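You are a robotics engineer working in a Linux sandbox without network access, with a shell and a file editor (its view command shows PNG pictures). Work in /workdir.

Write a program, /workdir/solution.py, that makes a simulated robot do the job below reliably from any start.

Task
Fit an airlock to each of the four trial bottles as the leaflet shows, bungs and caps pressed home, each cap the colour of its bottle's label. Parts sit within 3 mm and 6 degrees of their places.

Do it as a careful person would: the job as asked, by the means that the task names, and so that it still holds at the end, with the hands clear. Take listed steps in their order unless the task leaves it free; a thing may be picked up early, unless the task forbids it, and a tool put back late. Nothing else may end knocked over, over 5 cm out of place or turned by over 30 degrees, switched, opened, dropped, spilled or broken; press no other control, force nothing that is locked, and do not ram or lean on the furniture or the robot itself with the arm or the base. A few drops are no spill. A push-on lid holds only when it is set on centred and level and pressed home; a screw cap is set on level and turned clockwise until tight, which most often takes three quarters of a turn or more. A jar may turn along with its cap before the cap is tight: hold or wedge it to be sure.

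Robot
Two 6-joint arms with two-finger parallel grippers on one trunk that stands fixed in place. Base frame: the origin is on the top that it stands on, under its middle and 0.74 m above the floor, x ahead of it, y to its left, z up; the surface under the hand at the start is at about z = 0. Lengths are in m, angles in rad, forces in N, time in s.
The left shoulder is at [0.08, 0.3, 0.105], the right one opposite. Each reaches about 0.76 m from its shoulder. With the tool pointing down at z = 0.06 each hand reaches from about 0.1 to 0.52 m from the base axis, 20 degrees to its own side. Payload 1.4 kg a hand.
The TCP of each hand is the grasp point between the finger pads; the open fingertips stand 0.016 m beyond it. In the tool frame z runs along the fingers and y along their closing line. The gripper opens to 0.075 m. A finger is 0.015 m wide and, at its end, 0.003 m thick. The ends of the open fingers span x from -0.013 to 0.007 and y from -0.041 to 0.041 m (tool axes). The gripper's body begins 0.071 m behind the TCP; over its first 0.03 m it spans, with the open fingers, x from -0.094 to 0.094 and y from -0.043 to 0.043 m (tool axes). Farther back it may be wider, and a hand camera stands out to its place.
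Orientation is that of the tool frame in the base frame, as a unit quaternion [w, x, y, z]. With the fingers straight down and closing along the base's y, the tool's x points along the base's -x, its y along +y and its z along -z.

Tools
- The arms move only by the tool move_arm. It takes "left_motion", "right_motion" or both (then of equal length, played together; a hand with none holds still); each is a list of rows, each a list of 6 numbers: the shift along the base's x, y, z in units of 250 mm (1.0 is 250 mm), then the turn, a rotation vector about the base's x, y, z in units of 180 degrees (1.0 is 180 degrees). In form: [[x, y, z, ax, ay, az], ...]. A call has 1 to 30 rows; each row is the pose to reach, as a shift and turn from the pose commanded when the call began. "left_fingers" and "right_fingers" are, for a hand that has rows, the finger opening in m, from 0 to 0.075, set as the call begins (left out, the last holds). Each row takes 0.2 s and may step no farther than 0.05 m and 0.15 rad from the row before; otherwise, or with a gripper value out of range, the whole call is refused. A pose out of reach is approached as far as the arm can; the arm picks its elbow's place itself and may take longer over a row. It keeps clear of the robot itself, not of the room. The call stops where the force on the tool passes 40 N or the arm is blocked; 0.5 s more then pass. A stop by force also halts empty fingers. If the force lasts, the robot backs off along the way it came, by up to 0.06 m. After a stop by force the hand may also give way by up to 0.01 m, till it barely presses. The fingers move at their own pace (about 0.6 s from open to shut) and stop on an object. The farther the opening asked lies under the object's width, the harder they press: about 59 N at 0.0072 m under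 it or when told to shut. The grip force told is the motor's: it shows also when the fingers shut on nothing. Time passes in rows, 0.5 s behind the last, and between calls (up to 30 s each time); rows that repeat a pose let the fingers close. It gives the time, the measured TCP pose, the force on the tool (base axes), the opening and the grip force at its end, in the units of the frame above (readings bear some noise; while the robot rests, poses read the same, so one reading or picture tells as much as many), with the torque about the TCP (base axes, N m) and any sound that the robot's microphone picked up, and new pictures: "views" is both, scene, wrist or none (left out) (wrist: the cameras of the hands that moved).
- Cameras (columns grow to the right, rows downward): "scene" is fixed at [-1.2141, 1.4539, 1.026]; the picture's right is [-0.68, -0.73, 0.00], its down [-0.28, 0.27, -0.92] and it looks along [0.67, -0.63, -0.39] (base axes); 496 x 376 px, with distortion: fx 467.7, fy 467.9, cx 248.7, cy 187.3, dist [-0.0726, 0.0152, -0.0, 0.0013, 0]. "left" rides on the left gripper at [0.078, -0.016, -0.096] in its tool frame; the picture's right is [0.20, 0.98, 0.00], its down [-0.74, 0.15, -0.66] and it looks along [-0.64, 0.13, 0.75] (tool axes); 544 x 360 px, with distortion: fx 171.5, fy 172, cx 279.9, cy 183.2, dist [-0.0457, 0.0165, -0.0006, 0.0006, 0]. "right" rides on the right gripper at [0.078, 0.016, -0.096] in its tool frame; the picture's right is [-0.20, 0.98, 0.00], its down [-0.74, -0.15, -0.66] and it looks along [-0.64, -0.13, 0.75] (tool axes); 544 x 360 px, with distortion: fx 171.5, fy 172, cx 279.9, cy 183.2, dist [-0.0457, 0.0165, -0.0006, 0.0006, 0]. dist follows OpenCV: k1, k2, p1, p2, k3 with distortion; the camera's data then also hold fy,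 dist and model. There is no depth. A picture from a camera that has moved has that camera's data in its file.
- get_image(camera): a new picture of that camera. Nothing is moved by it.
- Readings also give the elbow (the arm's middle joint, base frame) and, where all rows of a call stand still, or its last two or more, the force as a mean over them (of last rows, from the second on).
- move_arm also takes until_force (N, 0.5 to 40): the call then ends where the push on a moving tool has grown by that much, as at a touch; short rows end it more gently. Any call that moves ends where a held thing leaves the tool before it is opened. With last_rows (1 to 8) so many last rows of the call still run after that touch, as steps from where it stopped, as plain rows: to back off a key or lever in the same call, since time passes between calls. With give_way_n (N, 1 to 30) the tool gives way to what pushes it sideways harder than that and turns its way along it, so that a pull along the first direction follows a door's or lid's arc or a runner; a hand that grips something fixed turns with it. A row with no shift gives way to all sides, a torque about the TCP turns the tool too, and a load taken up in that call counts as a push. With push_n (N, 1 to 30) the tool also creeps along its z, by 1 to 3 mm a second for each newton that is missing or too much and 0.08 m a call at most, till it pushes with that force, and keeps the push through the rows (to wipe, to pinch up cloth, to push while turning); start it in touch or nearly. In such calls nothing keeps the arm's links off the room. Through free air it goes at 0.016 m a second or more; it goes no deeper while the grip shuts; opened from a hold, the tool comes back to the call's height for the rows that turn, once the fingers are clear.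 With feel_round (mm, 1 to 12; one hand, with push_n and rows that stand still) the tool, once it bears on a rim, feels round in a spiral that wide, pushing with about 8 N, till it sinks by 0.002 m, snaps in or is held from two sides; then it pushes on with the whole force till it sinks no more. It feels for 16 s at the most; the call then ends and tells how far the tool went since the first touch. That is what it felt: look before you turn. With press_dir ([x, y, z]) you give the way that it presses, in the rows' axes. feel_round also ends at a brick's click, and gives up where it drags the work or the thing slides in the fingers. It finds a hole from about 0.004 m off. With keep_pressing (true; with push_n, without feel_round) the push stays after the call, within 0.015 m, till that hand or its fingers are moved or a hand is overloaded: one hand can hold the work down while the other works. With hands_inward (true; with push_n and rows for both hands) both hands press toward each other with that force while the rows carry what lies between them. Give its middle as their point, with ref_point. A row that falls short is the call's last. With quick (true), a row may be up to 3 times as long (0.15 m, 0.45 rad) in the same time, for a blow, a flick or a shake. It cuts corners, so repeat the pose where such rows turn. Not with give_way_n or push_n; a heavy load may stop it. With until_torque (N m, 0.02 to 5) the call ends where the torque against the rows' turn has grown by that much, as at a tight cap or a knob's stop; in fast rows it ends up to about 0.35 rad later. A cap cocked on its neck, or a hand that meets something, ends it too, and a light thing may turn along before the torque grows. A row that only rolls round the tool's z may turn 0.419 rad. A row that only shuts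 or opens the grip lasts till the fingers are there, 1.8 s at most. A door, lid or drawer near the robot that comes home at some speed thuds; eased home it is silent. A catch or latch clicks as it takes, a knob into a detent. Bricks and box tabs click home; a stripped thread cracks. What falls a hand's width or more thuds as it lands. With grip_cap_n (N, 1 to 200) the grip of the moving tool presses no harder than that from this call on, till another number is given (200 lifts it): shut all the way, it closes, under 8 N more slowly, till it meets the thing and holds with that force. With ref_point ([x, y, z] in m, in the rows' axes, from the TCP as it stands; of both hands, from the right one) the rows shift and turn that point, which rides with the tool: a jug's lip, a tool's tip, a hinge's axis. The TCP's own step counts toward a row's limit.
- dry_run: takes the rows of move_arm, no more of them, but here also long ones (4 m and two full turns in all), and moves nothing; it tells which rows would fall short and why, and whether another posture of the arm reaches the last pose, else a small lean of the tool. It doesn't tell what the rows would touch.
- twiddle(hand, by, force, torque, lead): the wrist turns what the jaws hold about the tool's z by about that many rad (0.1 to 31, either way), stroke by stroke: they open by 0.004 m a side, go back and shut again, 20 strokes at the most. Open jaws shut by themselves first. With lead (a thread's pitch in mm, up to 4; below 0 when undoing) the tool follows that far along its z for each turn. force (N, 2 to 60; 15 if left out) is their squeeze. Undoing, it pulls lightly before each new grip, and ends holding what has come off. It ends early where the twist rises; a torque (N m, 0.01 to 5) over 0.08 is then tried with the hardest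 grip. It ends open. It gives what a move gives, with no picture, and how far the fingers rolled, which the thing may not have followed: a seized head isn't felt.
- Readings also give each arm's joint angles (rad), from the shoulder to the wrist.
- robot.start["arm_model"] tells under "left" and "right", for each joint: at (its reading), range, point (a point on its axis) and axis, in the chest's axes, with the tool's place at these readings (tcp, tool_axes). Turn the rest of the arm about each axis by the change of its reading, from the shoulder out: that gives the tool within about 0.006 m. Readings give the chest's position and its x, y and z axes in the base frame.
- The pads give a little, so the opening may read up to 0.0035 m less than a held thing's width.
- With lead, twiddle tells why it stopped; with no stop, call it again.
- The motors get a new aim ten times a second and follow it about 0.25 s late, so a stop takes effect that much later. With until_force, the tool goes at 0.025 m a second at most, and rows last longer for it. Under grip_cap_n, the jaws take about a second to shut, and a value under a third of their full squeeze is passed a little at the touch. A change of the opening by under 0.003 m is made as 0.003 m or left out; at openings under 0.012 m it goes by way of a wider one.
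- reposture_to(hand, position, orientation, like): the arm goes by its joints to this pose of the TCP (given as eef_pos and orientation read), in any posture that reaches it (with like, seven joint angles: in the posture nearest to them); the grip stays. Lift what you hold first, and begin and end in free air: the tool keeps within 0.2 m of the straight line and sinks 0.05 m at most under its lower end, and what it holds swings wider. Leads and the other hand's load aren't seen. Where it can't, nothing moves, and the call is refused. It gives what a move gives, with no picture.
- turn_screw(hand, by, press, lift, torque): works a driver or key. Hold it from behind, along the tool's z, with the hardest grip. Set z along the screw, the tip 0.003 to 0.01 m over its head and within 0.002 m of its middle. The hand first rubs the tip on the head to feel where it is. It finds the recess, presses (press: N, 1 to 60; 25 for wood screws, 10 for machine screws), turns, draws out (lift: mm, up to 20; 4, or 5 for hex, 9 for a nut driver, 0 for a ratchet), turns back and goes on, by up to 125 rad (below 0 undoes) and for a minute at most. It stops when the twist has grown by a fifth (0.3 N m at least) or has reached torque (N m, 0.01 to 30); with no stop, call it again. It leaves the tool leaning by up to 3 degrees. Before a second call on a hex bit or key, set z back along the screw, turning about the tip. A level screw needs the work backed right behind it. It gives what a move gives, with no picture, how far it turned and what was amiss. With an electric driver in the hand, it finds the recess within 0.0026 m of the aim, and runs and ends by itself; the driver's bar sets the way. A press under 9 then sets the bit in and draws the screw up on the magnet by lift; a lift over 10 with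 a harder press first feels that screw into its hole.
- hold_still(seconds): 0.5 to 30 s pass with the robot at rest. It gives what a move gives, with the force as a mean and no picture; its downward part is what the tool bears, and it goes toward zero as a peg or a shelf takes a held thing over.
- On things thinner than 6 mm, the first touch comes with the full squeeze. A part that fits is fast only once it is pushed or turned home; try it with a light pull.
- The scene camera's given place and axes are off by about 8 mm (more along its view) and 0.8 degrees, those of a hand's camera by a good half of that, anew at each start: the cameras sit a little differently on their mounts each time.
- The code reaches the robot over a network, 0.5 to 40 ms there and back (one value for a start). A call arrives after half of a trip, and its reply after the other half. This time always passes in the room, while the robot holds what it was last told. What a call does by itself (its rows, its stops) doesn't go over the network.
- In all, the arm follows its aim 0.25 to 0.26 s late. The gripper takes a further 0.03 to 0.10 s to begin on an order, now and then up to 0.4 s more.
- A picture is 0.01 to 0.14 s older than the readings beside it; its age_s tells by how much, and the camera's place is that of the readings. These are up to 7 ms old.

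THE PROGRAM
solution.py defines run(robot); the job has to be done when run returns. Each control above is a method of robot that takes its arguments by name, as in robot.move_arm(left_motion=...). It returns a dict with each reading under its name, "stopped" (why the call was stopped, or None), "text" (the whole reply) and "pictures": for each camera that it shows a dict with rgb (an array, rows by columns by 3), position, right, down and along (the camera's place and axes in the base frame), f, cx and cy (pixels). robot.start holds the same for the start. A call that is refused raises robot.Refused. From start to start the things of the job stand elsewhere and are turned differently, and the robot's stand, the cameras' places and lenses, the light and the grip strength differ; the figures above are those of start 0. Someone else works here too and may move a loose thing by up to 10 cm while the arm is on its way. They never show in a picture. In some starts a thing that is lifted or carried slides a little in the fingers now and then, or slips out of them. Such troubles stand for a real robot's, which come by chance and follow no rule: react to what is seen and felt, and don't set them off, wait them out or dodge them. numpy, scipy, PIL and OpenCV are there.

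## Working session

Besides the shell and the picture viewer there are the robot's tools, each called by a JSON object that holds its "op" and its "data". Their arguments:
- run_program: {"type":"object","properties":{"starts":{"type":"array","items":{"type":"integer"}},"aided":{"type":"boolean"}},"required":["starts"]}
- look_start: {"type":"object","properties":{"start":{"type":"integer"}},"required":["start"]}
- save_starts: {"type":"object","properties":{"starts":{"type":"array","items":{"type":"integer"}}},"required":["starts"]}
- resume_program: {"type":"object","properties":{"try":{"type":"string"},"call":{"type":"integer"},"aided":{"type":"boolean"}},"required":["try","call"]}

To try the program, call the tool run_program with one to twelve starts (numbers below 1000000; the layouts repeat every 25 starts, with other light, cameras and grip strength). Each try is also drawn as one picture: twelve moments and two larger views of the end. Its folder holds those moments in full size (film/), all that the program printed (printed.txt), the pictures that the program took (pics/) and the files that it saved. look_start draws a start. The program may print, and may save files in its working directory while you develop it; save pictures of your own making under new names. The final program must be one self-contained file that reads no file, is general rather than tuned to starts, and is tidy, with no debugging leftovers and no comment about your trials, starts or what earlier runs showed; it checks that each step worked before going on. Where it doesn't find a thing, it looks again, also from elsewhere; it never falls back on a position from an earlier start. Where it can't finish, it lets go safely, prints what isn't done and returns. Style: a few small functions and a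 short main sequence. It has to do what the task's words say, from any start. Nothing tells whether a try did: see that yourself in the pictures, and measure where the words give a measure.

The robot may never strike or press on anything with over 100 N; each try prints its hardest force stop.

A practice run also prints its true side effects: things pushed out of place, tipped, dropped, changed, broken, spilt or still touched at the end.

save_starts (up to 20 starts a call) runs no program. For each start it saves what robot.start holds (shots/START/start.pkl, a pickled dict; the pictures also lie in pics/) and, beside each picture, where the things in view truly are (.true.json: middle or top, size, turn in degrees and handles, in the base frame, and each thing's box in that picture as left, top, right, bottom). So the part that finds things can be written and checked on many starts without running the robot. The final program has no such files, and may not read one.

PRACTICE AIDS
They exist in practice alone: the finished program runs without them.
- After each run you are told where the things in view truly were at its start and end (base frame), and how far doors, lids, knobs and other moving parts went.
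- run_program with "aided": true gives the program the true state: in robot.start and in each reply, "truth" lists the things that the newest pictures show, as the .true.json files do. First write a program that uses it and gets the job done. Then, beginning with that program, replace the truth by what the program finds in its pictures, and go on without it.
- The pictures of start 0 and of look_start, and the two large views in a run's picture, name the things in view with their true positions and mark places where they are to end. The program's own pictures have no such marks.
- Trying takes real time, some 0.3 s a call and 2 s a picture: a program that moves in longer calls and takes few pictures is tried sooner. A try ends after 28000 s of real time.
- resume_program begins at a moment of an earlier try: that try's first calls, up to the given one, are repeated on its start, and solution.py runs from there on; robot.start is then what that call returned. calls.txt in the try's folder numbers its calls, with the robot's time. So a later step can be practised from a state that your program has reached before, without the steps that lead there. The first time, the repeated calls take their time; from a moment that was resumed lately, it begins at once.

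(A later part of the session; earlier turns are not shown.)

```bash
cd /workdir; cat > tmp/tr.py <<'E'
import json,sys,glob
for s in map(int,sys.argv[1:]):
    th={}
    for c in ['scene','left','right']:
        d=json.load(open(f'shots/{s}/pics/000_{c}.true.json'))
        for t in d['things']: th[(t['name'],tuple(t['centre']))]=t
    print('== start',s,len(th))
    for k in sorted(th):
        t=th[k]; print('  ',t['name'],t['centre'],'yaw',t.get('yaw'),'tilt',t.get('tilt'),{a:b for a,b in t.items() if a not in('name','centre','yaw','tilt','box','size','foot_top_z')}, t['size'] if not any(w in t['name'] for w in ['cap','cup','bung','body']) else '')
E
python3 tmp/tr.py 1 2 3 4
```

```text
== start 1 16
   airlock body [0.328, 0.407, 0.026] yaw 2.0 tilt 90 {} 
   airlock body [0.348, 0.328, 0.026] yaw -6.0 tilt 90 {} 
   airlock body [0.395, 0.275, 0.056] yaw -90.0 tilt 0 {} 
   airlock body [0.498, 0.44, 0.046] yaw -153.0 tilt 0 {} 
   black work board [0.355, 0.05, 0.018] yaw -90.0 tilt 0 {} [0.76, 0.32, 0.036]
   blue airlock cap [0.391, -0.188, 0.017] yaw -166.0 tilt 0 {} 
   bored bung [0.298, 0.356, 0.025] yaw 89.0 tilt 0 {} 
   bored bung [0.421, 0.409, 0.025] yaw 25.0 tilt 0 {} 
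   bored bung [0.494, 0.38, 0.025] yaw 150.0 tilt 0 {} 
   green airlock cap [0.247, -0.242, 0.017] yaw -116.0 tilt 0 {} 
   inner cup [0.306, -0.349, 0.01] yaw -177.0 tilt 89 {} 
   inner cup [0.466, -0.301, 0.028] yaw 178.0 tilt 0 {} 
   inner cup [0.514, -0.315, 0.028] yaw 51.0 tilt 0 {} 
   inner cup [0.541, -0.235, 0.01] yaw -93.0 tilt 89 {} 
   red airlock cap [0.316, -0.231, 0.017] yaw -146.0 tilt 0 {} 
   yellow airlock cap [0.197, -0.086, 0.017] yaw -115.0 tilt 0 {} 
== start 2 16
   airlock body [0.32, 0.272, 0.026] yaw 77.0 tilt 90 {} 
   airlock body [0.362, 0.352, 0.026] yaw 14.0 tilt 90 {} 
   airlock body [0.395, 0.225, 0.056] yaw -90.0 tilt 0 {} 
   airlock body [0.529, 0.258, 0.017] yaw -78.0 tilt 90 {} 
   blue airlock cap [0.303, -0.3, 0.017] yaw 17.0 tilt 0 {} 
   bored bung [0.213, 0.205, 0.025] yaw 45.0 tilt 0 {} 
   bored bung [0.219, 0.127, 0.025] yaw 179.0 tilt 0 {} 
   bored bung [0.222, 0.348, 0.025] yaw 47.0 tilt 0 {} 
   bored bung [0.458, 0.354, 0.025] yaw -39.0 tilt 0 {} 
   green airlock cap [0.206, -0.127, 0.017] yaw 124.0 tilt 0 {} 
   inner cup [0.228, -0.354, 0.028] yaw -77.0 tilt 0 {} 
   inner cup [0.357, -0.373, 0.028] yaw 55.0 tilt 0 {} 
   inner cup [0.433, -0.359, 0.028] yaw 91.0 tilt 0 {} 
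   inner cup [0.506, -0.399, 0.01] yaw 179.0 tilt 89 {} 
   red airlock cap [0.409, -0.299, 0.017] yaw 176.0 tilt 0 {} 
   yellow airlock cap [0.523, -0.329, 0.014] yaw 87.0 tilt 20 {} 
== start 3 16
   airlock body [0.206, 0.267, 0.026] yaw -40.0 tilt 90 {} 
   airlock body [0.338, 0.347, 0.026] yaw 140.0 tilt 90 {} 
   airlock body [0.453, 0.383, 0.026] yaw -99.0 tilt 90 {} 
   airlock body [0.523, 0.321, 0.046] yaw 179.0 tilt 0 {} 
   black work board [0.355, 0.05, 0.018] yaw -90.0 tilt 0 {} [0.76, 0.32, 0.036]
   blue airlock cap [0.314, -0.179, 0.017] yaw 102.0 tilt 0 {} 
   bored bung [0.261, 0.27, 0.025] yaw -5.0 tilt 0 {} 
   bored bung [0.271, 0.452, 0.015] yaw 172.0 tilt 74 {} 
   bored bung [0.389, 0.457, 0.016] yaw 128.0 tilt 0 {} 
   green airlock cap [0.523, -0.214, 0.014] yaw 30.0 tilt 20 {} 
   inner cup [0.242, -0.358, 0.019] yaw 143.0 tilt 0 {} 
   inner cup [0.256, -0.265, 0.028] yaw -17.0 tilt 0 {} 
   inner cup [0.415, -0.218, 0.028] yaw -52.0 tilt 0 {} 
   inner cup [0.416, -0.353, 0.01] yaw -6.0 tilt 89 {} 
   red airlock cap [0.399, -0.278, 0.017] yaw 115.0 tilt 0 {} 
   yellow airlock cap [0.33, -0.315, 0.017] yaw -84.0 tilt 0 {} 
== start 4 16
   airlock body [0.254, 0.222, 0.026] yaw -47.0 tilt 90 {} 
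   airlock body [0.336, 0.184, 0.026] yaw 2.0 tilt 90 {} 
   airlock body [0.418, 0.334, 0.025] yaw -14.0 tilt 101 {} 
   airlock body [0.48, 0.294, 0.026] yaw 65.0 tilt 91 {} 
   blue airlock cap [0.235, -0.336, 0.017] yaw 36.0 tilt 0 {} 
   bored bung [0.177, 0.196, 0.015] yaw 90.0 tilt 74 {} 
   bored bung [0.236, 0.325, 0.025] yaw -55.0 tilt 0 {} 
   bored bung [0.325, 0.352, 0.015] yaw -12.0 tilt 74 {} 
   bored bung [0.333, 0.264, 0.025] yaw -124.0 tilt 0 {} 
   green airlock cap [0.418, -0.437, 0.014] yaw -18.0 tilt 21 {} 
   inner cup [0.317, -0.326, 0.028] yaw -143.0 tilt 0 {} 
   inner cup [0.393, -0.339, 0.028] yaw -88.0 tilt 0 {} 
   inner cup [0.462, -0.375, 0.028] yaw -46.0 tilt 0 {} 
   inner cup [0.535, -0.311, 0.01] yaw 83.0 tilt 89 {} 
   red airlock cap [0.339, -0.41, 0.017] yaw -113.0 tilt 0 {} 
   yellow airlock cap [0.201, -0.216, 0.017] yaw 92.0 tilt 0 {} 
```

```bash
cd /workdir; cat > tmp/tr2.py <<'E'
import json,sys,glob
for s in list(range(25))+[25,26,50,51]:
    th={}
    for c in ['scene','left','right']:
        d=json.load(open(f'shots/{s}/pics/000_{c}.true.json'))
        for t in d['things']: th[(t['name'],tuple(t['centre']))]=t
    print('==',s)
    for w in ['body','bung','cup','cap']:
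        print('  ',w,' '.join(f"({t['centre'][0]*1000:.0f},{t['centre'][1]*1000:.0f},{t['centre'][2]*1000:.0f}|{t['tilt']})" for k,t in sorted(th.items()) if t['name'].endswith(w)))
    o=[(t['name'],t['centre'],t['size']) for t in th.values() if not any(t['name'].endswith(w) for w in ['body','bung','cup','cap','work board'])]
    if o: print(o)
E
python3 tmp/tr2.py
```

```text
== 0
   body (222,349,26|90) (388,338,26|90) (491,381,26|90) (525,288,46|0)
   bung (170,300,16|90) (261,232,25|0) (325,375,25|0) (349,279,25|0)
   cup (200,-140,28|0) (216,-195,28|0) (273,-201,28|0) (372,-251,28|0)
   cap (369,-335,17|0) (278,-292,17|0) (484,-393,13|17) (277,-386,15|22)
== 1
   body (328,407,26|90) (348,328,26|90) (395,275,56|0) (498,440,46|0)
   bung (298,356,25|0) (421,409,25|0) (494,380,25|0)
   cup (306,-349,10|89) (466,-301,28|0) (514,-315,28|0) (541,-235,10|89)
   cap (391,-188,17|0) (247,-242,17|0) (316,-231,17|0) (197,-86,17|0)
== 2
   body (320,272,26|90) (362,352,26|90) (395,225,56|0) (529,258,17|90)
   bung (213,205,25|0) (219,127,25|0) (222,348,25|0) (458,354,25|0)
   cup (228,-354,28|0) (357,-373,28|0) (433,-359,28|0) (506,-399,10|89)
   cap (303,-300,17|0) (206,-127,17|0) (409,-299,17|0) (523,-329,14|20)
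== 3
   body (206,267,26|90) (338,347,26|90) (453,383,26|90) (523,321,46|0)
   bung (261,270,25|0) (271,452,15|74) (389,457,16|0)
   cup (242,-358,19|0) (256,-265,28|0) (415,-218,28|0) (416,-353,10|89)
   cap (314,-179,17|0) (523,-214,14|20) (399,-278,17|0) (330,-315,17|0)
== 4
   body (254,222,26|90) (336,184,26|90) (418,334,25|101) (480,294,26|91)
   bung (177,196,15|74) (236,325,25|0) (325,352,15|74) (333,264,25|0)
   cup (317,-326,28|0) (393,-339,28|0) (462,-375,28|0) (535,-311,10|89)
   cap (235,-336,17|0) (418,-437,14|21) (339,-410,17|0) (201,-216,17|0)
== 5
   body (242,317,26|90) (335,317,26|90) (360,207,37|56) (465,175,56|0)
   bung (282,213,25|0) (341,236,25|0) (460,323,25|0) (544,324,15|74)
   cup (218,-206,28|0) (286,-350,28|0) (392,-414,28|0) (454,-317,28|0)
   cap (464,-375,17|0) (247,-410,17|0) (377,-281,17|0) (452,-441,13|18)
== 6
   body (177,279,17|90) (215,416,26|90) (306,408,26|90) (497,368,26|90)
   bung (201,161,25|0) (329,291,25|0) (364,448,15|74) (417,459,16|90)
   cup (218,-64,28|0) (286,-224,28|0) (309,-180,28|0) (387,-190,28|0)
   cap (404,-253,17|0) (483,-296,17|0) (465,-175,17|0) (243,-320,17|0)
== 7
   body (321,285,26|90) (421,402,26|90) (465,275,56|0)
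   bung (259,294,25|0) (281,375,25|0) (466,399,25|0) (537,304,15|74)
   cup (198,-63,28|0) (229,-185,28|0) (275,-302,28|0) (407,-189,28|0)
   cap (225,-233,17|0) (511,-235,17|0) (208,-127,17|0) (410,-308,17|0)
== 8
   body (176,296,17|90) (396,440,46|0) (471,424,26|90) (564,417,17|90)
   bung (220,333,25|0) (235,393,25|0) (305,445,16|0) (323,352,25|0)
   cup (200,-83,28|0) (244,-179,28|0) (322,-200,28|0) (327,-323,28|0)
   cap (501,-288,17|0) (487,-185,17|0) (395,-315,17|0) (238,-270,17|0)
== 9
   body (256,424,26|91) (328,413,26|90) (474,402,26|91) (566,368,17|90)
   bung (226,308,25|0) (284,283,25|0) (294,351,25|0) (373,487,16|180)
   cup (166,-67,10|89) (206,152,28|0) (319,-215,28|0) (447,-315,28|0)
   cap (455,-237,17|0) (248,-312,17|0) (371,-227,17|0) (348,-304,17|0)
== 10
   body (188,200,46|0) (396,293,26|90) (465,175,56|0)
   bung (254,319,25|0) (338,319,25|0) (442,362,16|90) (543,263,15|74)
   cup (229,-396,28|0) (246,-455,19|0) (273,-261,28|0) (449,-421,28|0)
   cap (393,-301,17|0) (461,-295,17|0) (304,-380,17|0) (369,-444,13|16)
[('yeast trial stand', [0.295, -0.05, 0.078], [0.35, 0.092, 0.137])]
== 11
   body (210,321,26|90) (272,307,26|90) (460,480,17|90) (490,313,17|90)
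   bung (117,106,16|90) (237,403,15|74) (291,248,25|0) (483,259,15|74)
   cup (173,-115,28|0) (177,-407,10|89) (235,-403,10|89) (243,-235,28|0)
   cap (289,-319,17|0) (403,-348,17|0) (475,-326,14|19) (402,-230,17|0)
== 12
   body (137,211,46|0) (157,118,26|90) (436,310,26|90) (470,210,46|0)
   bung (171,304,25|0) (287,313,25|0) (309,240,25|0) (354,310,25|0)
   cup (166,-175,28|0) (194,-364,28|0) (219,-410,28|0) (443,-401,28|0)
   cap (272,-343,17|0) (358,-407,17|0) (350,-277,17|0) (203,-270,17|0)
== 13
   body (252,413,26|90) (310,344,26|90) (375,446,17|90) (447,520,17|90)
   bung (217,153,25|0) (297,269,25|0) (312,447,15|74) (513,383,25|0)
   cup (215,-162,28|0) (226,-255,28|0) (308,-305,28|0) (461,-329,28|0)
   cap (514,-304,17|0) (333,-243,17|0) (188,-105,14|22) (471,-199,17|0)
== 14
   body (245,441,46|0) (331,396,26|91) (391,382,26|90)
   bung (174,188,15|74) (207,347,25|0) (327,308,25|0) (474,419,25|0)
   cup (176,-163,10|89) (328,-288,28|0) (398,-349,10|89) (408,-282,28|0)
   cap (472,-320,17|0) (314,-227,17|0) (464,-234,17|0) (389,-211,17|0)
== 15
   body (307,223,26|90) (465,225,56|0) (474,390,46|0) (576,332,17|90)
   bung (201,148,25|0) (220,402,15|74) (313,345,25|0) (415,334,25|0)
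   cup (172,-119,10|89) (234,-307,28|0) (243,-240,28|0) (307,-315,28|0)
   cap (391,-362,17|0) (207,-172,17|0) (369,-268,17|0) (244,-364,17|0)
== 16
   body (301,278,26|90) (354,443,46|0) (429,392,26|90) (498,325,26|90)
   bung (199,417,25|0) (206,-70,25|0) (342,337,25|0)
   cup (251,-167,28|0) (258,-213,28|0) (264,-313,28|0) (408,-171,28|0)
   cap (395,-245,17|0) (364,-338,14|20) (478,-211,17|0) (472,-339,14|19)
== 17
   body (219,410,26|90) (273,321,26|90) (446,436,46|0) (579,319,17|90)
   bung (167,326,15|74) (173,241,15|74) (336,378,25|0) (513,365,25|0)
   cup (233,-314,28|0) (247,-234,28|0) (260,-152,28|0) (440,-355,19|0)
   cap (331,-300,17|0) (510,-296,17|0) (205,-65,17|0) (376,-179,17|0)
== 18
   body (247,228,26|90) (465,245,56|0) (494,301,26|90) (530,183,17|90)
   bung (301,297,25|0) (315,175,25|0) (364,213,25|0) (421,326,25|0)
   cup (199,-212,28|0) (255,-408,28|0) (313,-366,28|0) (328,-452,10|89)
   cap (393,-402,17|0) (318,-285,17|0) (465,-275,17|0) (487,-417,17|0)
== 19
   body (211,105,26|90) (240,310,26|90) (242,166,26|90) (487,329,26|90)
   bung (166,242,15|74) (294,297,25|0) (319,203,25|0) (509,234,25|0)
   cup (217,-247,28|0) (347,-273,28|0) (423,-413,28|0)
   cap (458,-280,17|0) (228,-327,17|0) (323,-399,17|0) (291,-299,17|0)
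[('yeast trial stand', [0.295, -0.05, 0.078], [0.35, 0.092, 0.137])]
== 20
   body (339,388,26|90) (514,456,26|90) (553,373,17|90) (562,335,17|90)
   bung (172,361,15|74) (218,434,25|0) (280,335,25|0) (322,464,25|0)
   cup (207,-96,28|0) (239,-237,28|0) (397,-194,28|0) (551,-264,10|89)
   cap (188,-22,14|22) (513,-172,17|0) (407,-292,13|17) (257,-290,14|19)
== 21
   body (204,218,26|90) (312,342,46|0) (410,343,46|0) (504,261,17|90)
   bung (116,34,16|90) (216,292,25|0) (281,198,25|0) (285,281,25|0)
   cup (352,-455,10|89) (395,-270,28|0) (496,-435,10|89)
   cap (214,-307,17|0) (448,-311,17|0) (256,-405,17|0) (415,-378,17|0)
[('yeast trial stand', [0.245, -0.05, 0.078], [0.35, 0.092, 0.137])]
== 22
   body (132,238,17|90) (301,406,26|90) (395,275,56|0) (522,376,46|0)
   bung (238,419,25|0) (300,276,25|0) (408,406,25|0)
   cup (176,-62,10|89) (229,-253,28|0) (322,-194,28|0) (422,-328,28|0)
   cap (504,-329,14|20) (419,-241,17|0) (434,-170,17|0) (260,-309,17|0)
== 23
   body (247,178,26|90) (254,273,26|90) (268,343,46|0) (433,304,26|90)
   bung (205,142,25|0) (331,313,25|0) (494,325,25|0) (544,276,16|90)
   cup (240,-267,28|0) (281,-310,28|0) (325,-383,28|0) (441,-392,28|0)
   cap (377,-317,17|0) (386,-410,17|0) (459,-311,17|0) (237,-398,17|0)
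== 24
   body (156,211,17|90) (351,330,26|90) (452,307,26|91) (523,228,27|58)
   bung (172,277,15|74) (203,92,25|0) (285,284,25|0) (343,230,25|0)
   cup (245,-360,28|0) (254,-423,28|0) (275,-303,28|0) (407,-277,28|0)
   cap (381,-364,17|0) (495,-335,17|0) (337,-271,17|0) (486,-418,17|0)
== 25
   body (222,349,26|90) (388,338,26|90) (491,381,26|90) (525,288,46|0)
   bung (170,300,16|90) (261,232,25|0) (325,375,25|0) (349,279,25|0)
   cup (200,-140,28|0) (216,-195,28|0) (273,-201,28|0) (372,-251,28|0)
   cap (369,-335,17|0) (278,-292,17|0) (484,-393,13|17) (277,-386,15|22)
== 26
   body (328,407,26|90) (348,328,26|90) (395,275,56|0) (498,440,46|0)
   bung (298,356,25|0) (421,409,25|0) (494,380,25|0)
   cup (306,-349,10|89) (466,-301,28|0) (514,-315,28|0) (541,-235,10|89)
   cap (391,-188,17|0) (247,-242,17|0) (316,-231,17|0) (197,-86,17|0)
== 50
   body (222,349,26|90) (388,338,26|90) (491,381,26|90) (525,288,46|0)
   bung (170,300,16|90) (261,232,25|0) (325,375,25|0) (349,279,25|0)
   cup (200,-140,28|0) (216,-195,28|0) (273,-201,28|0) (372,-251,28|0)
   cap (369,-335,17|0) (278,-292,17|0) (484,-393,13|17) (277,-386,15|22)
== 51
   body (328,407,26|90) (348,328,26|90) (395,275,56|0) (498,440,46|0)
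   bung (219,408,25|0) (298,356,25|0) (421,409,25|0) (494,380,25|0)
   cup (306,-349,10|89) (466,-301,28|0) (514,-315,28|0) (541,-235,10|89)
   cap (391,-188,17|0) (247,-242,17|0) (316,-231,17|0) (197,-86,17|0)
```

```bash
cd /workdir; python3 -c "
import cv2, numpy as np
a=cv2.imread('shots/2/pics/000_scene.png')[30:250,90:340]
cv2.imwrite('tmp/a.png',cv2.resize(a,None,fx=5,fy=5,interpolation=cv2.INTER_CUBIC))
"
```

```text
(no output)
```

View /workdir/tmp/a.png

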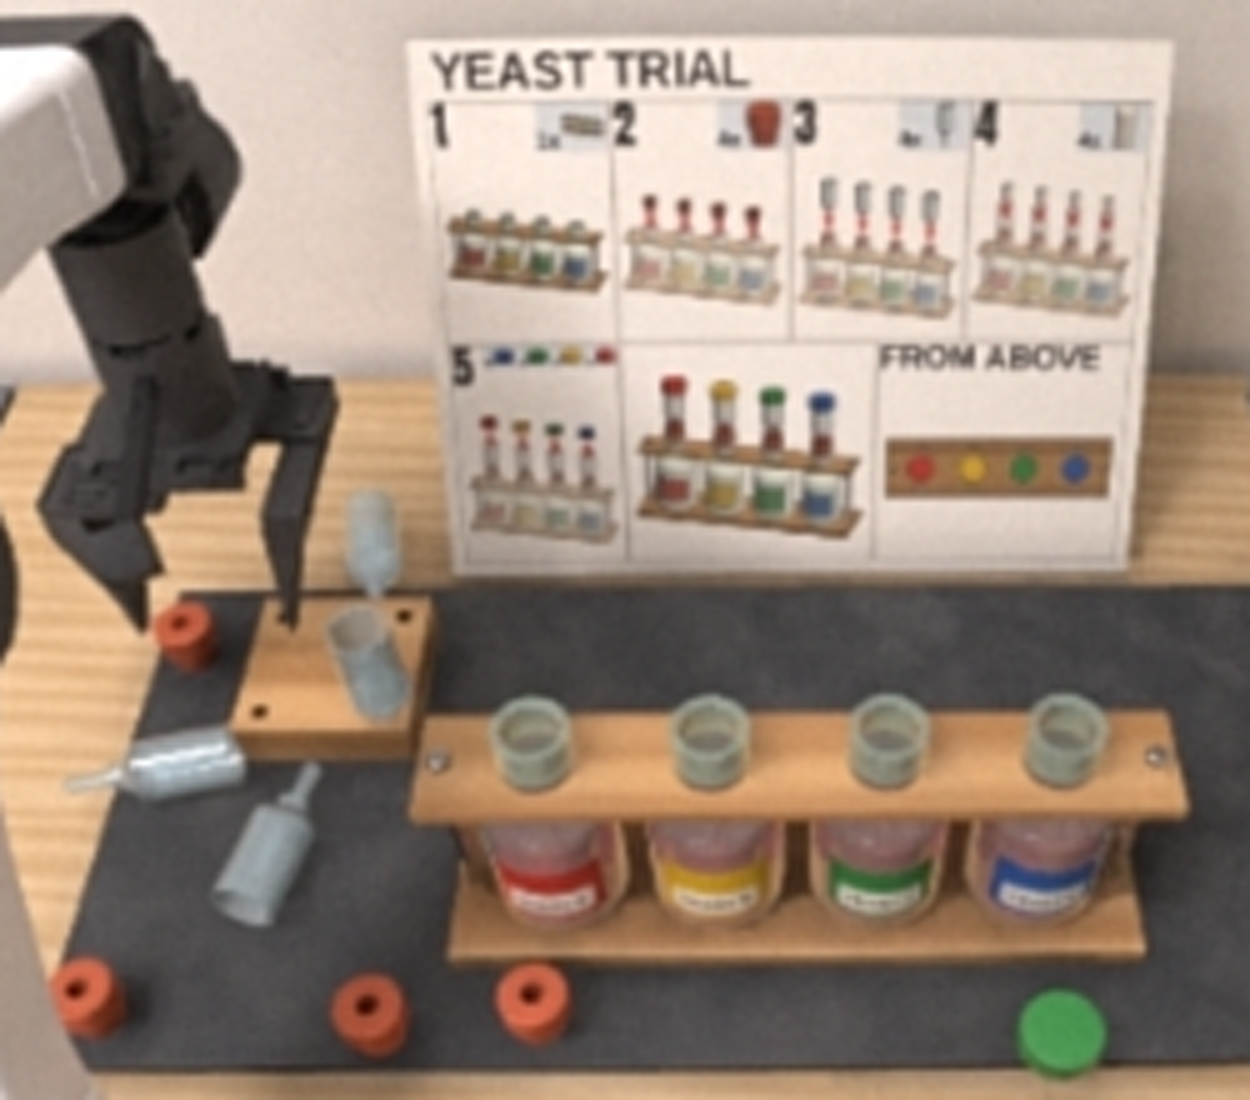

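```bash
cd /workdir; mkdir -p dev; cat > dev/kin.py <<'E'
import numpy as np
from scipy.spatial.transform import Rotation as Rot
J=[0,1,3,4,5,6]
def rotv(v): return Rot.from_rotvec(v).as_matrix()
def logr(R): return Rot.from_matrix(R).as_rotvec()
def pose(R,p):
    T=np.eye(4); T[:3,:3]=R; T[:3,3]=p; return T
def axrot(a,t):
    K=np.array([[0,-a[2],a[1]],[a[2],0,-a[0]],[-a[1],a[0],0]])
    return np.eye(3)+np.sin(t)*K+(1-np.cos(t))*K@K
class Kin:
    def __init__(s,m,chest):
        c=np.array(chest)
        s.at=np.array(m['at'])[J]; s.lim=np.array(m['range'])[J]
        s.pt=np.array(m['point'])[J]+c
        s.ax=np.array(m['axis'],float)[J]; s.ax/=np.linalg.norm(s.ax,axis=1)[:,None]
        s.T0=pose(Rot.from_matrix(np.array(m['tool_axes']).T).as_matrix(),np.array(m['tcp'])+c)
    def fk(s,q,full=False):
        R=np.eye(3); p=np.zeros(3); P=[];A=[]
        for i in range(6):
            P.append(R@s.pt[i]+p); A.append(R@s.ax[i])
            r=axrot(s.ax[i],q[i]-s.at[i])
            p=p+R@(s.pt[i]-r@s.pt[i]); R=R@r
        T=pose(R,p)@s.T0
        return (T,np.array(P),np.array(A)) if full else T
    def ik(s,T,q0,n=40):
        q=np.array(q0,float)
        for _ in range(n):
            C,P,A=s.fk(q,True)
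            e=np.r_[T[:3,3]-C[:3,3],0.2*logr(T[:3,:3]@C[:3,:3].T)]
            if np.linalg.norm(e)<1e-4: return q
            Jm=np.vstack([np.cross(A,C[:3,3]-P).T,0.2*A.T])
            d=Jm.T@np.linalg.solve(Jm@Jm.T+1e-4*np.eye(6),e)
            d*=min(1,0.5/np.abs(d).max())
            q=np.clip(q+d,s.lim[:,0],s.lim[:,1])
        return None
DOWN=np.diag([-1.,1,-1])
def tool(yaw,pitch,roll=0):
    "pitch>0: fingers lean forward (away from the camera side)"
    return rotv([0,0,yaw])@rotv([0,-pitch,0])@rotv([roll,0,0])@DOWN
E
cat > tmp/reach.py <<'E'
import sys; sys.path.insert(0,'dev')
from kin import *
import pickle
d=pickle.load(open('shots/0/start.pkl','rb'))
K={h:Kin(d['arm_model'][h],d['chest position']) for h in('left','right')}
k=K['left']
print(k.fk(k.at)); T,P,A=k.fk([0,0,0,0,np.pi/2,0],True); print(T.round(4)); print(P.round(4)); print(A.round(3))
def ok(k,T):
    for seed in (k.at, [np.arctan2(-(T[1,3]-k.pt[0,1]),T[0,3]-0.06),0.3,1.5,0.5,1.57,0]):
        q=k.ik(T,seed)
        if q is not None: return q
for p in [(0.295,0.07,0.2),(0.295,-0.17,0.2),(0.245,0.17,0.2),(0.25,0.3,0.026),(0.4,0.35,0.026),(0.55,0.35,0.017),(0.14,0.23,0.017)]:
    print(p)
    print('      '+' '.join(f'{y:4d}' for y in range(-180,180,20)))
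    for pitch in range(-90,91,15):
        print(f'{pitch:5d} '+' '.join('   #' if ok(k,pose(tool(np.radians(y),np.radians(pitch)),p)) is not None else '   .' for y in range(-180,180,20)))
E
python3 tmp/reach.py
```

```text
[[-9.99851967e-01 -4.76618095e-04 -1.71993311e-02  3.96300000e-01]
 [-4.23289352e-04  9.99995093e-01 -3.10413611e-03  2.96900000e-01]
 [ 1.72007262e-02 -3.09639630e-03 -9.99847262e-01  1.16900000e-01]
 [ 0.00000000e+00  0.00000000e+00  0.00000000e+00  1.00000000e+00]]
[[ 1.000e+00 -1.000e-04 -1.000e-04  6.400e-02]
 [ 1.000e-04  1.000e+00 -1.000e-04  3.001e-01]
 [ 1.000e-04  1.000e-04  1.000e+00  8.545e-01]
 [ 0.000e+00  0.000e+00  0.000e+00  1.000e+00]]
[[ 0.0601  0.3001  0.0643]
 [ 0.0801  0.3     0.1052]
 [ 0.0801  0.3     0.3692]
 [ 0.0201  0.3001  0.6142]
 [-0.0194  0.3001  0.6882]
 [ 0.0201  0.3001  0.7235]]
[[ 0.  0. -1.]
 [ 0.  1.  0.]
 [ 0.  1.  0.]
 [ 0.  1. -0.]
 [-1.  0. -0.]
 [ 0.  0. -1.]]
(0.295, 0.07, 0.2)
      -180 -160 -140 -120 -100  -80  -60  -40  -20    0   20   40   60   80  100  120  140  160
  -90    .    .    .    .    .    .    .    .    .    .    .    .    .    .    .    .    .    .
  -75    .    #    .    .    .    .    .    .    .    .    .    .    .    #    .    .    .    .
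  -60    .    #    .    .    .    .    .    .    .    .    .    .    .    #    .    .    .    .
  -45    #    #    .    .    .    .    .    .    .    .    .    .    #    #    .    .    .    .
  -30    .    #    .    .    .    .    .    .    .    .    .    .    #    #    .    .    .    .
  -15    .    #    .    .    .    .    .    .    .    .    .    .    .    #    .    .    .    .
    0    .    .    .    .    .    .    .    .    .    .    .    .    .    .    .    .    .    .
   15    .    .    .    .    #    #    #    #    #    #    .    .    .    .    .    .    .    .
   30    .    .    .    .    #    #    #    #    #    #    #    .    .    .    .    .    .    .
   45    .    .    .    .    #    #    #    #    #    #    #    .    .    .    .    .    .    .
   60    .    .    .    .    #    #    #    #    #    #    #    .    .    .    .    .    .    .
   75    .    .    .    .    #    #    #    #    #    #    #    .    .    .    .    .    .    .
   90    .    .    .    .    #    #    #    #    #    #    .    .    .    .    .    .    .    .
(0.295, -0.17, 0.2)
      -180 -160 -140 -120 -100  -80  -60  -40  -20    0   20   40   60   80  100  120  140  160
  -90    .    .    .    .    .    .    .    .    .    .    .    .    .    .    .    .    .    .
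  -75    #    .    .    .    .    .    .    .    .    .    .    .    .    .    .    .    .    .
  -60    #    .    .    .    .    .    .    .    .    .    .    .    .    .    .    .    .    .
  -45    .    .    .    .    .    .    .    .    .    .    .    .    #    .    .    .    .    .
  -30    .    .    .    .    .    .    .    .    .    .    .    .    .    .    .    .    .    .
  -15    .    .    .    .    .    .    .    .    .    .    .    .    .    .    .    .    .    .
    0    .    .    .    .    .    .    .    .    .    .    .    .    .    .    .    .    .    .
   15    .    .    .    .    .    .    .    .    .    .    .    .    .    .    .    .    .    .
   30    .    .    .    .    .    .    .    .    .    .    .    .    .    .    .    .    .    .
   45    .    .    .    .    #    #    #    #    #    .    .    .    .    .    .    .    .    .
   60    .    .    .    #    #    #    #    #    #    .    .    .    .    .    .    .    .    .
   75    .    .    .    #    #    #    #    #    #    #    .    .    .    .    .    .    .    .
   90    .    .    .    #    #    #    #    #    #    #    .    .    .    .    .    .    .    .
(0.245, 0.17, 0.2)
      -180 -160 -140 -120 -100  -80  -60  -40  -20    0   20   40   60   80  100  120  140  160
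  -90    .    .    .    .    .    .    .    .    .    .    .    .    .    .    .    .    .    .
  -75    #    .    .    .    .    .    .    .    .    .    .    .    .    .    #    .    .    .
  -60    #    #    .    .    .    .    .    .    .    .    .    .    .    .    #    .    .    .
  -45    #    #    .    .    .    .    .    .    .    .    .    .    .    .    #    .    .    .
  -30    .    #    .    .    .    .    .    .    .    .    .    .    .    #    #    .    .    .
  -15    .    #    .    .    .    .    .    .    .    .    .    .    .    .    #    .    .    .
    0    .    .    .    .    .    .    .    .    .    .    .    .    .    .    .    .    .    .
   15    .    .    .    .    .    #    #    #    #    #    #    .    .    .    .    .    .    .
   30    .    .    .    .    #    #    #    #    #    #    #    .    .    .    .    .    .    .
   45    .    .    .    .    #    #    #    #    #    #    #    .    .    .    .    .    .    .
   60    .    .    .    .    .    #    #    #    #    #    #    .    .    .    .    .    .    .
   75    .    .    .    .    .    #    #    #    #    #    .    .    .    .    .    .    .    .
   90    .    .    .    .    .    .    #    #    #    #    .    .    .    .    .    .    .    .
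(0.25, 0.3, 0.026)
      -180 -160 -140 -120 -100  -80  -60  -40  -20    0   20   40   60   80  100  120  140  160
  -90    .    .    #    #    #    .    .    .    .    .    .    .    .    .    #    #    #    .
  -75    .    .    #    #    #    #    .    .    .    .    .    .    .    #    #    #    #    .
  -60    .    .    #    #    #    #    #    .    .    .    .    .    #    #    #    #    #    .
  -45    .    .    #    #    #    #    #    #    #    #    #    #    #    #    #    #    #    .
  -30    .    .    #    #    #    #    #    #    #    #    #    #    #    #    #    #    #    .
  -15    .    .    #    #    #    #    #    #    #    #    #    #    #    #    #    #    #    .
    0    .    .    .    #    #    #    #    #    #    #    #    #    #    #    #    #    .    .
   15    .    .    .    .    #    #    #    #    #    #    #    #    #    #    #    .    .    .
   30    .    .    .    .    #    #    #    #    #    #    #    #    #    #    #    .    .    .
   45    .    .    .    .    .    #    #    #    #    #    #    #    #    #    .    .    .    .
   60    .    .    .    .    .    .    #    #    #    .    #    #    #    .    .    .    .    .
   75    .    .    .    .    .    .    .    #    .    .    .    #    .    .    .    .    .    .
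   90    .    .    .    .    .    .    .    .    .    .    .    .    .    .    .    .    .    .
(0.4, 0.35, 0.026)
      -180 -160 -140 -120 -100  -80  -60  -40  -20    0   20   40   60   80  100  120  140  160
  -90    .    .    .    .    .    .    .    .    .    .    .    .    .    .    .    .    .    .
  -75    .    .    .    .    #    .    .    .    .    .    .    .    .    .    .    #    .    .
  -60    .    .    .    #    #    #    .    .    .    .    .    .    .    .    #    #    #    .
  -45    .    .    .    #    #    #    #    .    .    .    .    .    .    #    #    #    #    .
  -30    .    .    .    #    #    #    #    #    .    .    .    .    #    #    #    #    #    .
  -15    .    .    .    #    #    #    #    #    #    #    #    #    #    #    #    #    .    .
    0    .    .    .    .    #    #    #    #    #    #    #    #    #    #    #    #    .    .
   15    .    .    .    .    #    #    #    #    #    #    #    #    #    #    #    #    .    .
   30    .    .    .    .    .    #    #    #    #    #    #    #    #    #    #    .    .    .
   45    .    .    .    .    .    #    #    #    #    #    #    #    #    #    #    .    .    .
   60    .    .    .    .    .    .    #    #    #    #    #    #    #    #    .    .    .    .
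   75    .    .    .    .    .    .    #    #    #    #    #    #    #    #    .    .    .    .
   90    .    .    .    .    .    .    .    .    .    .    .    .    .    .    .    .    .    .
(0.55, 0.35, 0.017)
      -180 -160 -140 -120 -100  -80  -60  -40  -20    0   20   40   60   80  100  120  140  160
  -90    .    .    .    .    .    .    .    .    .    .    .    .    .    .    .    .    .    .
  -75    .    .    .    .    #    .    .    .    .    .    .    .    .    .    .    #    .    .
  -60    .    .    .    .    #    .    .    .    .    .    .    .    .    .    .    #    .    .
  -45    .    .    .    #    #    .    .    .    .    .    .    .    .    .    #    #    .    .
  -30    .    .    .    #    #    .    .    .    .    .    .    .    .    .    #    #    .    .
  -15    .    .    .    #    #    #    .    .    .    .    .    .    .    .    #    #    .    .
    0    .    .    .    .    #    #    .    .    .    .    .    .    .    #    #    #    .    .
   15    .    .    .    .    #    #    #    #    #    #    #    #    #    #    #    .    .    .
   30    .    .    .    .    .    #    #    #    #    #    #    #    #    #    .    .    .    .
   45    .    .    .    .    .    #    #    #    #    #    #    #    #    #    .    .    .    .
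   60    .    .    .    .    .    .    #    #    #    #    #    #    #    #    .    .    .    .
   75    .    .    .    .    .    .    #    #    #    #    #    #    #    #    .    .    .    .
   90    .    .    .    .    .    .    #    #    #    .    .    #    #    .    .    .    .    .
(0.14, 0.23, 0.017)
      -180 -160 -140 -120 -100  -80  -60  -40  -20    0   20   40   60   80  100  120  140  160
  -90    #    #    #    #    .    .    .    .    .    .    .    #    #    #    #    #    #    #
  -75    #    #    #    #    #    #    #    .    #    #    #    #    #    #    #    #    #    #
  -60    #    #    #    #    #    #    #    #    #    #    #    #    #    #    #    #    #    #
  -45    #    #    #    #    #    #    #    #    #    #    #    #    #    #    #    #    #    #
  -30    #    #    #    #    #    #    #    #    #    #    #    #    #    #    #    #    .    #
  -15    #    #    #    #    #    #    #    #    #    #    #    #    #    #    #    #    .    #
    0    #    #    #    #    #    #    #    #    #    #    #    #    #    #    .    .    .    .
   15    .    .    #    #    #    #    #    #    #    #    #    #    #    .    .    .    .    .
   30    .    .    .    #    #    #    #    #    #    #    #    #    .    .    .    .    .    .
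   45    .    .    .    .    #    #    #    .    #    #    .    .    .    .    .    .    .    .
   60    .    .    .    .    .    .    .    .    .    .    .    .    .    .    .    .    .    .
   75    .    .    .    .    .    .    .    .    .    .    .    .    .    .    .    .    .    .
   90    .    .    .    .    .    .    .    .    .    .    .    .    .    .    .    .    .    .
```

```bash
cd /workdir; cat > dev/exp_base.py <<'E'
import pickle, time
def quatR(q): return Rot.from_quat([q[1],q[2],q[3],q[0]]).as_matrix()
class Rig:
    def __init__(s,robot):
        s.robot=robot; s.last=robot.start; s.log=[('start',{},robot.start)]
        s.kin={h:Kin(robot.start['arm_model'][h],robot.start['chest position']) for h in('left','right')}
        s.cmd={h:s.read(h) for h in s.kin}
    def read(s,h): return pose(quatR(s.last[h+'_orientation']),s.last[h+'_eef_pos'])
    def q(s,h): return np.array(s.last[h+'_joint angles'])[J]
    def call(s,name,**kw):
        r=getattr(s.robot,name)(**kw)
        s.log.append((name,kw,r))
        if 'left_eef_pos' in r: s.last=r
        return r
    def save(s):
        pickle.dump(s.log,open('log.pkl','wb'))
    def rows(s,h,Ts,hold=0,**kw):
        out=None
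        Ts=list(Ts)+[Ts[-1]]*hold
        for i in range(0,len(Ts),30):
            C=s.cmd[h]; ch=Ts[i:i+30]
            rows=[[*((T[:3,3]-C[:3,3])/0.25),*(logr(T[:3,:3]@C[:3,:3].T)/np.pi)] for T in ch]
            rows=[[float(x) for x in r] for r in rows]
            out=s.call('move_arm',**{h+'_motion':rows},**kw)
            s.cmd[h]=ch[-1]
            if out['stopped']:
                print('STOP',out['stopped']); s.cmd[h]=s.read(h); break
        return out
    def line(s,h,T,step=0.04,rstep=0.13,**kw):
        C=s.cmd[h]; d=T[:3,3]-C[:3,3]; w=logr(T[:3,:3]@C[:3,:3].T)
        n=max(1,int(np.ceil(max(np.linalg.norm(d)/step,np.linalg.norm(w)/rstep))))
        return s.rows(h,[pose(rotv(w*t)@C[:3,:3],C[:3,3]+d*t) for t in np.arange(1,n+1)/n],**kw)
    def shift(s,h,d,**kw):
        T=s.cmd[h].copy(); T[:3,3]+=d; return s.line(h,T,**kw)
    def pic(s,c): return s.call('get_image',camera=c)
    def err(s,h,T):
        M=s.read(h); return (1000*(M[:3,3]-T[:3,3])).round(1),np.degrees(logr(M[:3,:3]@T[:3,:3].T)).round(2)
    def settle(s,h,T,n=3,tol=0.0007):
        for i in range(n):
            M=s.read(h); d=T[:3,3]-M[:3,3]; w=logr(T[:3,:3]@M[:3,:3].T)
            if np.linalg.norm(d)<tol and np.linalg.norm(w)<0.01: break
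            C=s.cmd[h]; s.line(h,pose(rotv(w)@C[:3,:3],C[:3,3]+d))
            print('   settle',*s.err(h,T))
def P(p,yaw,pitch,roll=0): return pose(tool(np.radians(yaw),np.radians(pitch),np.radians(roll)),p)
E
cat > dev/e1.py <<'E'
def run(robot):
    g=Rig(robot)
    try:
        seq=[('left',[0.40,0.30,0.2],0,30),('right',[0.40,-0.30,0.2],0,30),
         ('left',[0.40,0.20,0.28],-25,45),('left',[0.43,0.08,0.25],-20,45),('left',[0.47,0.05,0.22],-20,45),
         ('left',[0.33,0.08,0.26],-45,45),('left',[0.30,0.07,0.20],-45,45),('left',[0.30,0.07,0.20],-10,45),('left',[0.30,-0.01,0.20],-30,45),
         ('left',[0.33,0.15,0.26],-45,45),
         ('right',[0.33,-0.12,0.30],45,45),('right',[0.33,-0.05,0.34],60,70),('right',[0.35,-0.02,0.34],70,70),
         ('left',[0.36,0.17,0.30],0,45),('left',[0.36,0.2,0.30],0,70),('left',[0.36,0.2,0.30],-60,60),
         ('left',[0.36,0.33,0.16],0,10),('left',[0.36,0.33,0.11],0,-20),('left',[0.25,0.30,0.13],0,0),('left',[0.25,0.30,0.08],0,0),('left',[0.25,0.30,0.08],60,-20)]
        for h,p,y,pi in seq:
            T=P(p,y,pi); r=g.line(h,T); print(h,p,y,pi,*g.err(h,T),r[h+'_wrist_force'])
            g.settle(h,T)
            g.pic(h)
            if h=='left' and p[2]==0.30: g.pic('right'); g.pic('scene')
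        print(r['text']); print(g.log[-1][2]['text']); print(g.log[-1][2].keys())
    finally: g.save()
E
cat dev/kin.py dev/exp_base.py dev/e1.py > solution.py
```

```text
(no output)
```

{"op": "run_program", "data": {"starts": [2], "aided": true}}

```text
start 2: the program ran to its end; ended at 73 s after 100 calls; force stops 0; side effects: none; picture: runs/004_start2/film.png
truly, at the start (base frame, m): airlock body middle [0.395, 0.225, 0.056], turned -90.0 degrees; inner cup middle [0.357, -0.373, 0.028], turned 55.0 degrees; airlock body middle [0.362, 0.352, 0.026], turned 14.0 degrees; inner cup middle [0.506, -0.399, 0.01], turned 179.0 degrees; airlock body middle [0.32, 0.272, 0.026], turned 77.0 degrees; inner cup middle [0.228, -0.354, 0.028], turned -77.0 degrees; airlock body middle [0.529, 0.258, 0.017], turned -78.0 degrees; inner cup middle [0.433, -0.359, 0.028], turned 91.0 degrees; bored bung middle [0.213, 0.205, 0.025], turned 45.0 degrees; red airlock cap middle [0.409, -0.299, 0.017], turned 176.0 degrees; bored bung middle [0.458, 0.354, 0.025], turned -39.0 degrees; yellow airlock cap middle [0.523, -0.329, 0.014], turned 87.0 degrees; bored bung middle [0.219, 0.127, 0.025], turned 179.0 degrees; green airlock cap middle [0.206, -0.127, 0.017], turned 124.0 degrees; bored bung middle [0.222, 0.348, 0.025], turned 47.0 degrees; blue airlock cap middle [0.303, -0.3, 0.017], turned 17.0 degrees
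truly, at the end (base frame, m): airlock body middle [0.395, 0.225, 0.056], turned -90.0 degrees; inner cup middle [0.357, -0.373, 0.028], turned 55.0 degrees; airlock body middle [0.362, 0.352, 0.026], turned 14.0 degrees; inner cup middle [0.506, -0.399, 0.01], turned 179.0 degrees; airlock body middle [0.32, 0.272, 0.026], turned 77.0 degrees; inner cup middle [0.228, -0.354, 0.028], turned -77.0 degrees; airlock body middle [0.529, 0.258, 0.017], turned -78.0 degrees; inner cup middle [0.433, -0.359, 0.028], turned 91.0 degrees; bored bung middle [0.213, 0.205, 0.025], turned 45.0 degrees; red airlock cap middle [0.409, -0.299, 0.017], turned 176.0 degrees; bored bung middle [0.458, 0.354, 0.025], turned -39.0 degrees; yellow airlock cap middle [0.523, -0.329, 0.014], turned 87.0 degrees; bored bung middle [0.219, 0.127, 0.025], turned 179.0 degrees; green airlock cap middle [0.206, -0.127, 0.017], turned 124.0 degrees; bored bung middle [0.222, 0.348, 0.025], turned 47.0 degrees; blue airlock cap middle [0.303, -0.3, 0.017], turned 17.0 degrees
 0.1 1.1] [0.05 0.24 0.19]
   settle [0.1 0.1 0.6] [0.05 0.24 0.19]
left [0.36, 0.17, 0.3] 0 45 [-0.1  0.2 -0.5] [ 0.09  0.08 -0.21] [-1.6, 2.1, -2.6]
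left [0.36, 0.2, 0.3] 0 70 [-0.1 -0.1 -0.1] [-0.13  0.52  0.19] [1.5, -1.7, 2.6]
left [0.36, 0.2, 0.3] -60 60 [-1.2 -0.1 -1. ] [0.32 0.07 0.31] [-1.3, -1.7, -2.0]
   settle [ 0.5 -0.5  0.2] [0.08 0.14 0.02]
   settle [0.7 0.6 1.2] [-0.31 -0.36 -0.33]
   settle [0.7 0.7 0.1] [-0.32  0.07  0.1 ]
left [0.36, 0.33, 0.16] 0 10 [-1.  -1.7  0.5] [-0.28 -0.44 -0.71] [-3.2, -0.3, -2.0]
   settle [ 0.9  0.3 -1. ] [0.23 0.36 0.02]
   settle [ 0.8  0.4 -0.8] [0.1  0.24 0.12]
   settle [-0.4 -0.8  0.7] [0.22 0.02 0.13]
left [0.36, 0.33, 0.11] 0 -20 [-1.7  0.8 18.5] [ -0.03 -11.85   0.47] [-2.3, -0.3, -0.9]
   settle [-1.   1.5 15.5] [-1.00e-02 -1.14e+01  5.90e-01]
   settle [-0.7  1.1 13.7] [ -0.17 -11.05   0.38]
   settle [-0.5  0.8 12.8] [  0.29 -10.82   0.3 ]
left [0.25, 0.3, 0.13] 0 0 [-6.5  6.3 60.8] [  0.   -43.69   1.64] [-0.3, -0.1, 0.2]
   settle [-0.8 -2.7 -2.6] [-0.57 -0.69  0.11]
   settle [ 0.7 -0.9  0.4] [-0.34  0.23  0.23]
   settle [ 0.8 -0.3  0.3] [-0.11  0.11 -0.23]
left [0.25, 0.3, 0.08] 0 0 [-6.   3.8 59.3] [ -0.23 -41.98   1.29] [-0.2, -0.9, 1.0]
   settle [ 0.2 -0.5 -0.1] [-0.34 -0.8   0.34]
   settle [ 0.1  0.1 -1.4] [-0.11  0.23  0.11]
   settle [-0.2 -0.2 -0.2] [-0.11  0.34  0.11]
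left [0.25, 0.3, 0.08] 60 -20 [-5.7  3.3 57.1] [ 36.63 -20.97   1.12] [-0.1, 1.6, -0.3]
   settle [ 0.3 -0.7  1.8] [ 0.79 -0.36  0.4 ]
   settle [-0.5  1.  -0.1] [-0.33  0.02 -0.12]
   settle [-0.4 -0.3 -0.2] [-0.29  0.17 -0.15]
time: 70.3
left_eef_pos: [0.2443, 0.3033, 0.1371]
left_orientation: [0.167, -0.499, 0.845, 0.096]
left_wrist_force: [-0.1, 1.6, -0.3]
left_torque: [-0.06, 0.01, -0.01]
left_gripper_width: 0.075
left_gripper_force: 0.0
left_joint angles: [0.089, -0.424, 0.0, 2.096, 1.302, 1.922, 1.126]
left_elbow: [-0.0279, 0.3079, 0.3461]
right_eef_pos: [0.3499, -0.0198, 0.3397]
right_orientation: [0.467, -0.47, 0.671, 0.332]
right_wrist_force: [0.0, 0.5, 0.2]
right_torque: [-0.02, 0.02, -0.01]
right_gripper_width: 0.075
right_gripper_force: 0.0
right_joint angles: [0.545, -0.127, 0.0, 1.518, 0.62, 0.937, -0.265]
right_elbow: [0.0491, -0.3069, 0.367]
left joints allow a turn about the tool's z of: [3.665, -0.873]
chest position: [-0.0, 0.0001, 0.1051]
chest axes: [[1.0, 0.0, 0.0], [0.0, 1.0, 0.0], [0.0, 0.0, 1.0]]
head pan, tilt: [-0.012, 0.953]
taken
dict_keys(['stopped', 'text', 'taken', 'truth', 'pictures'])
```

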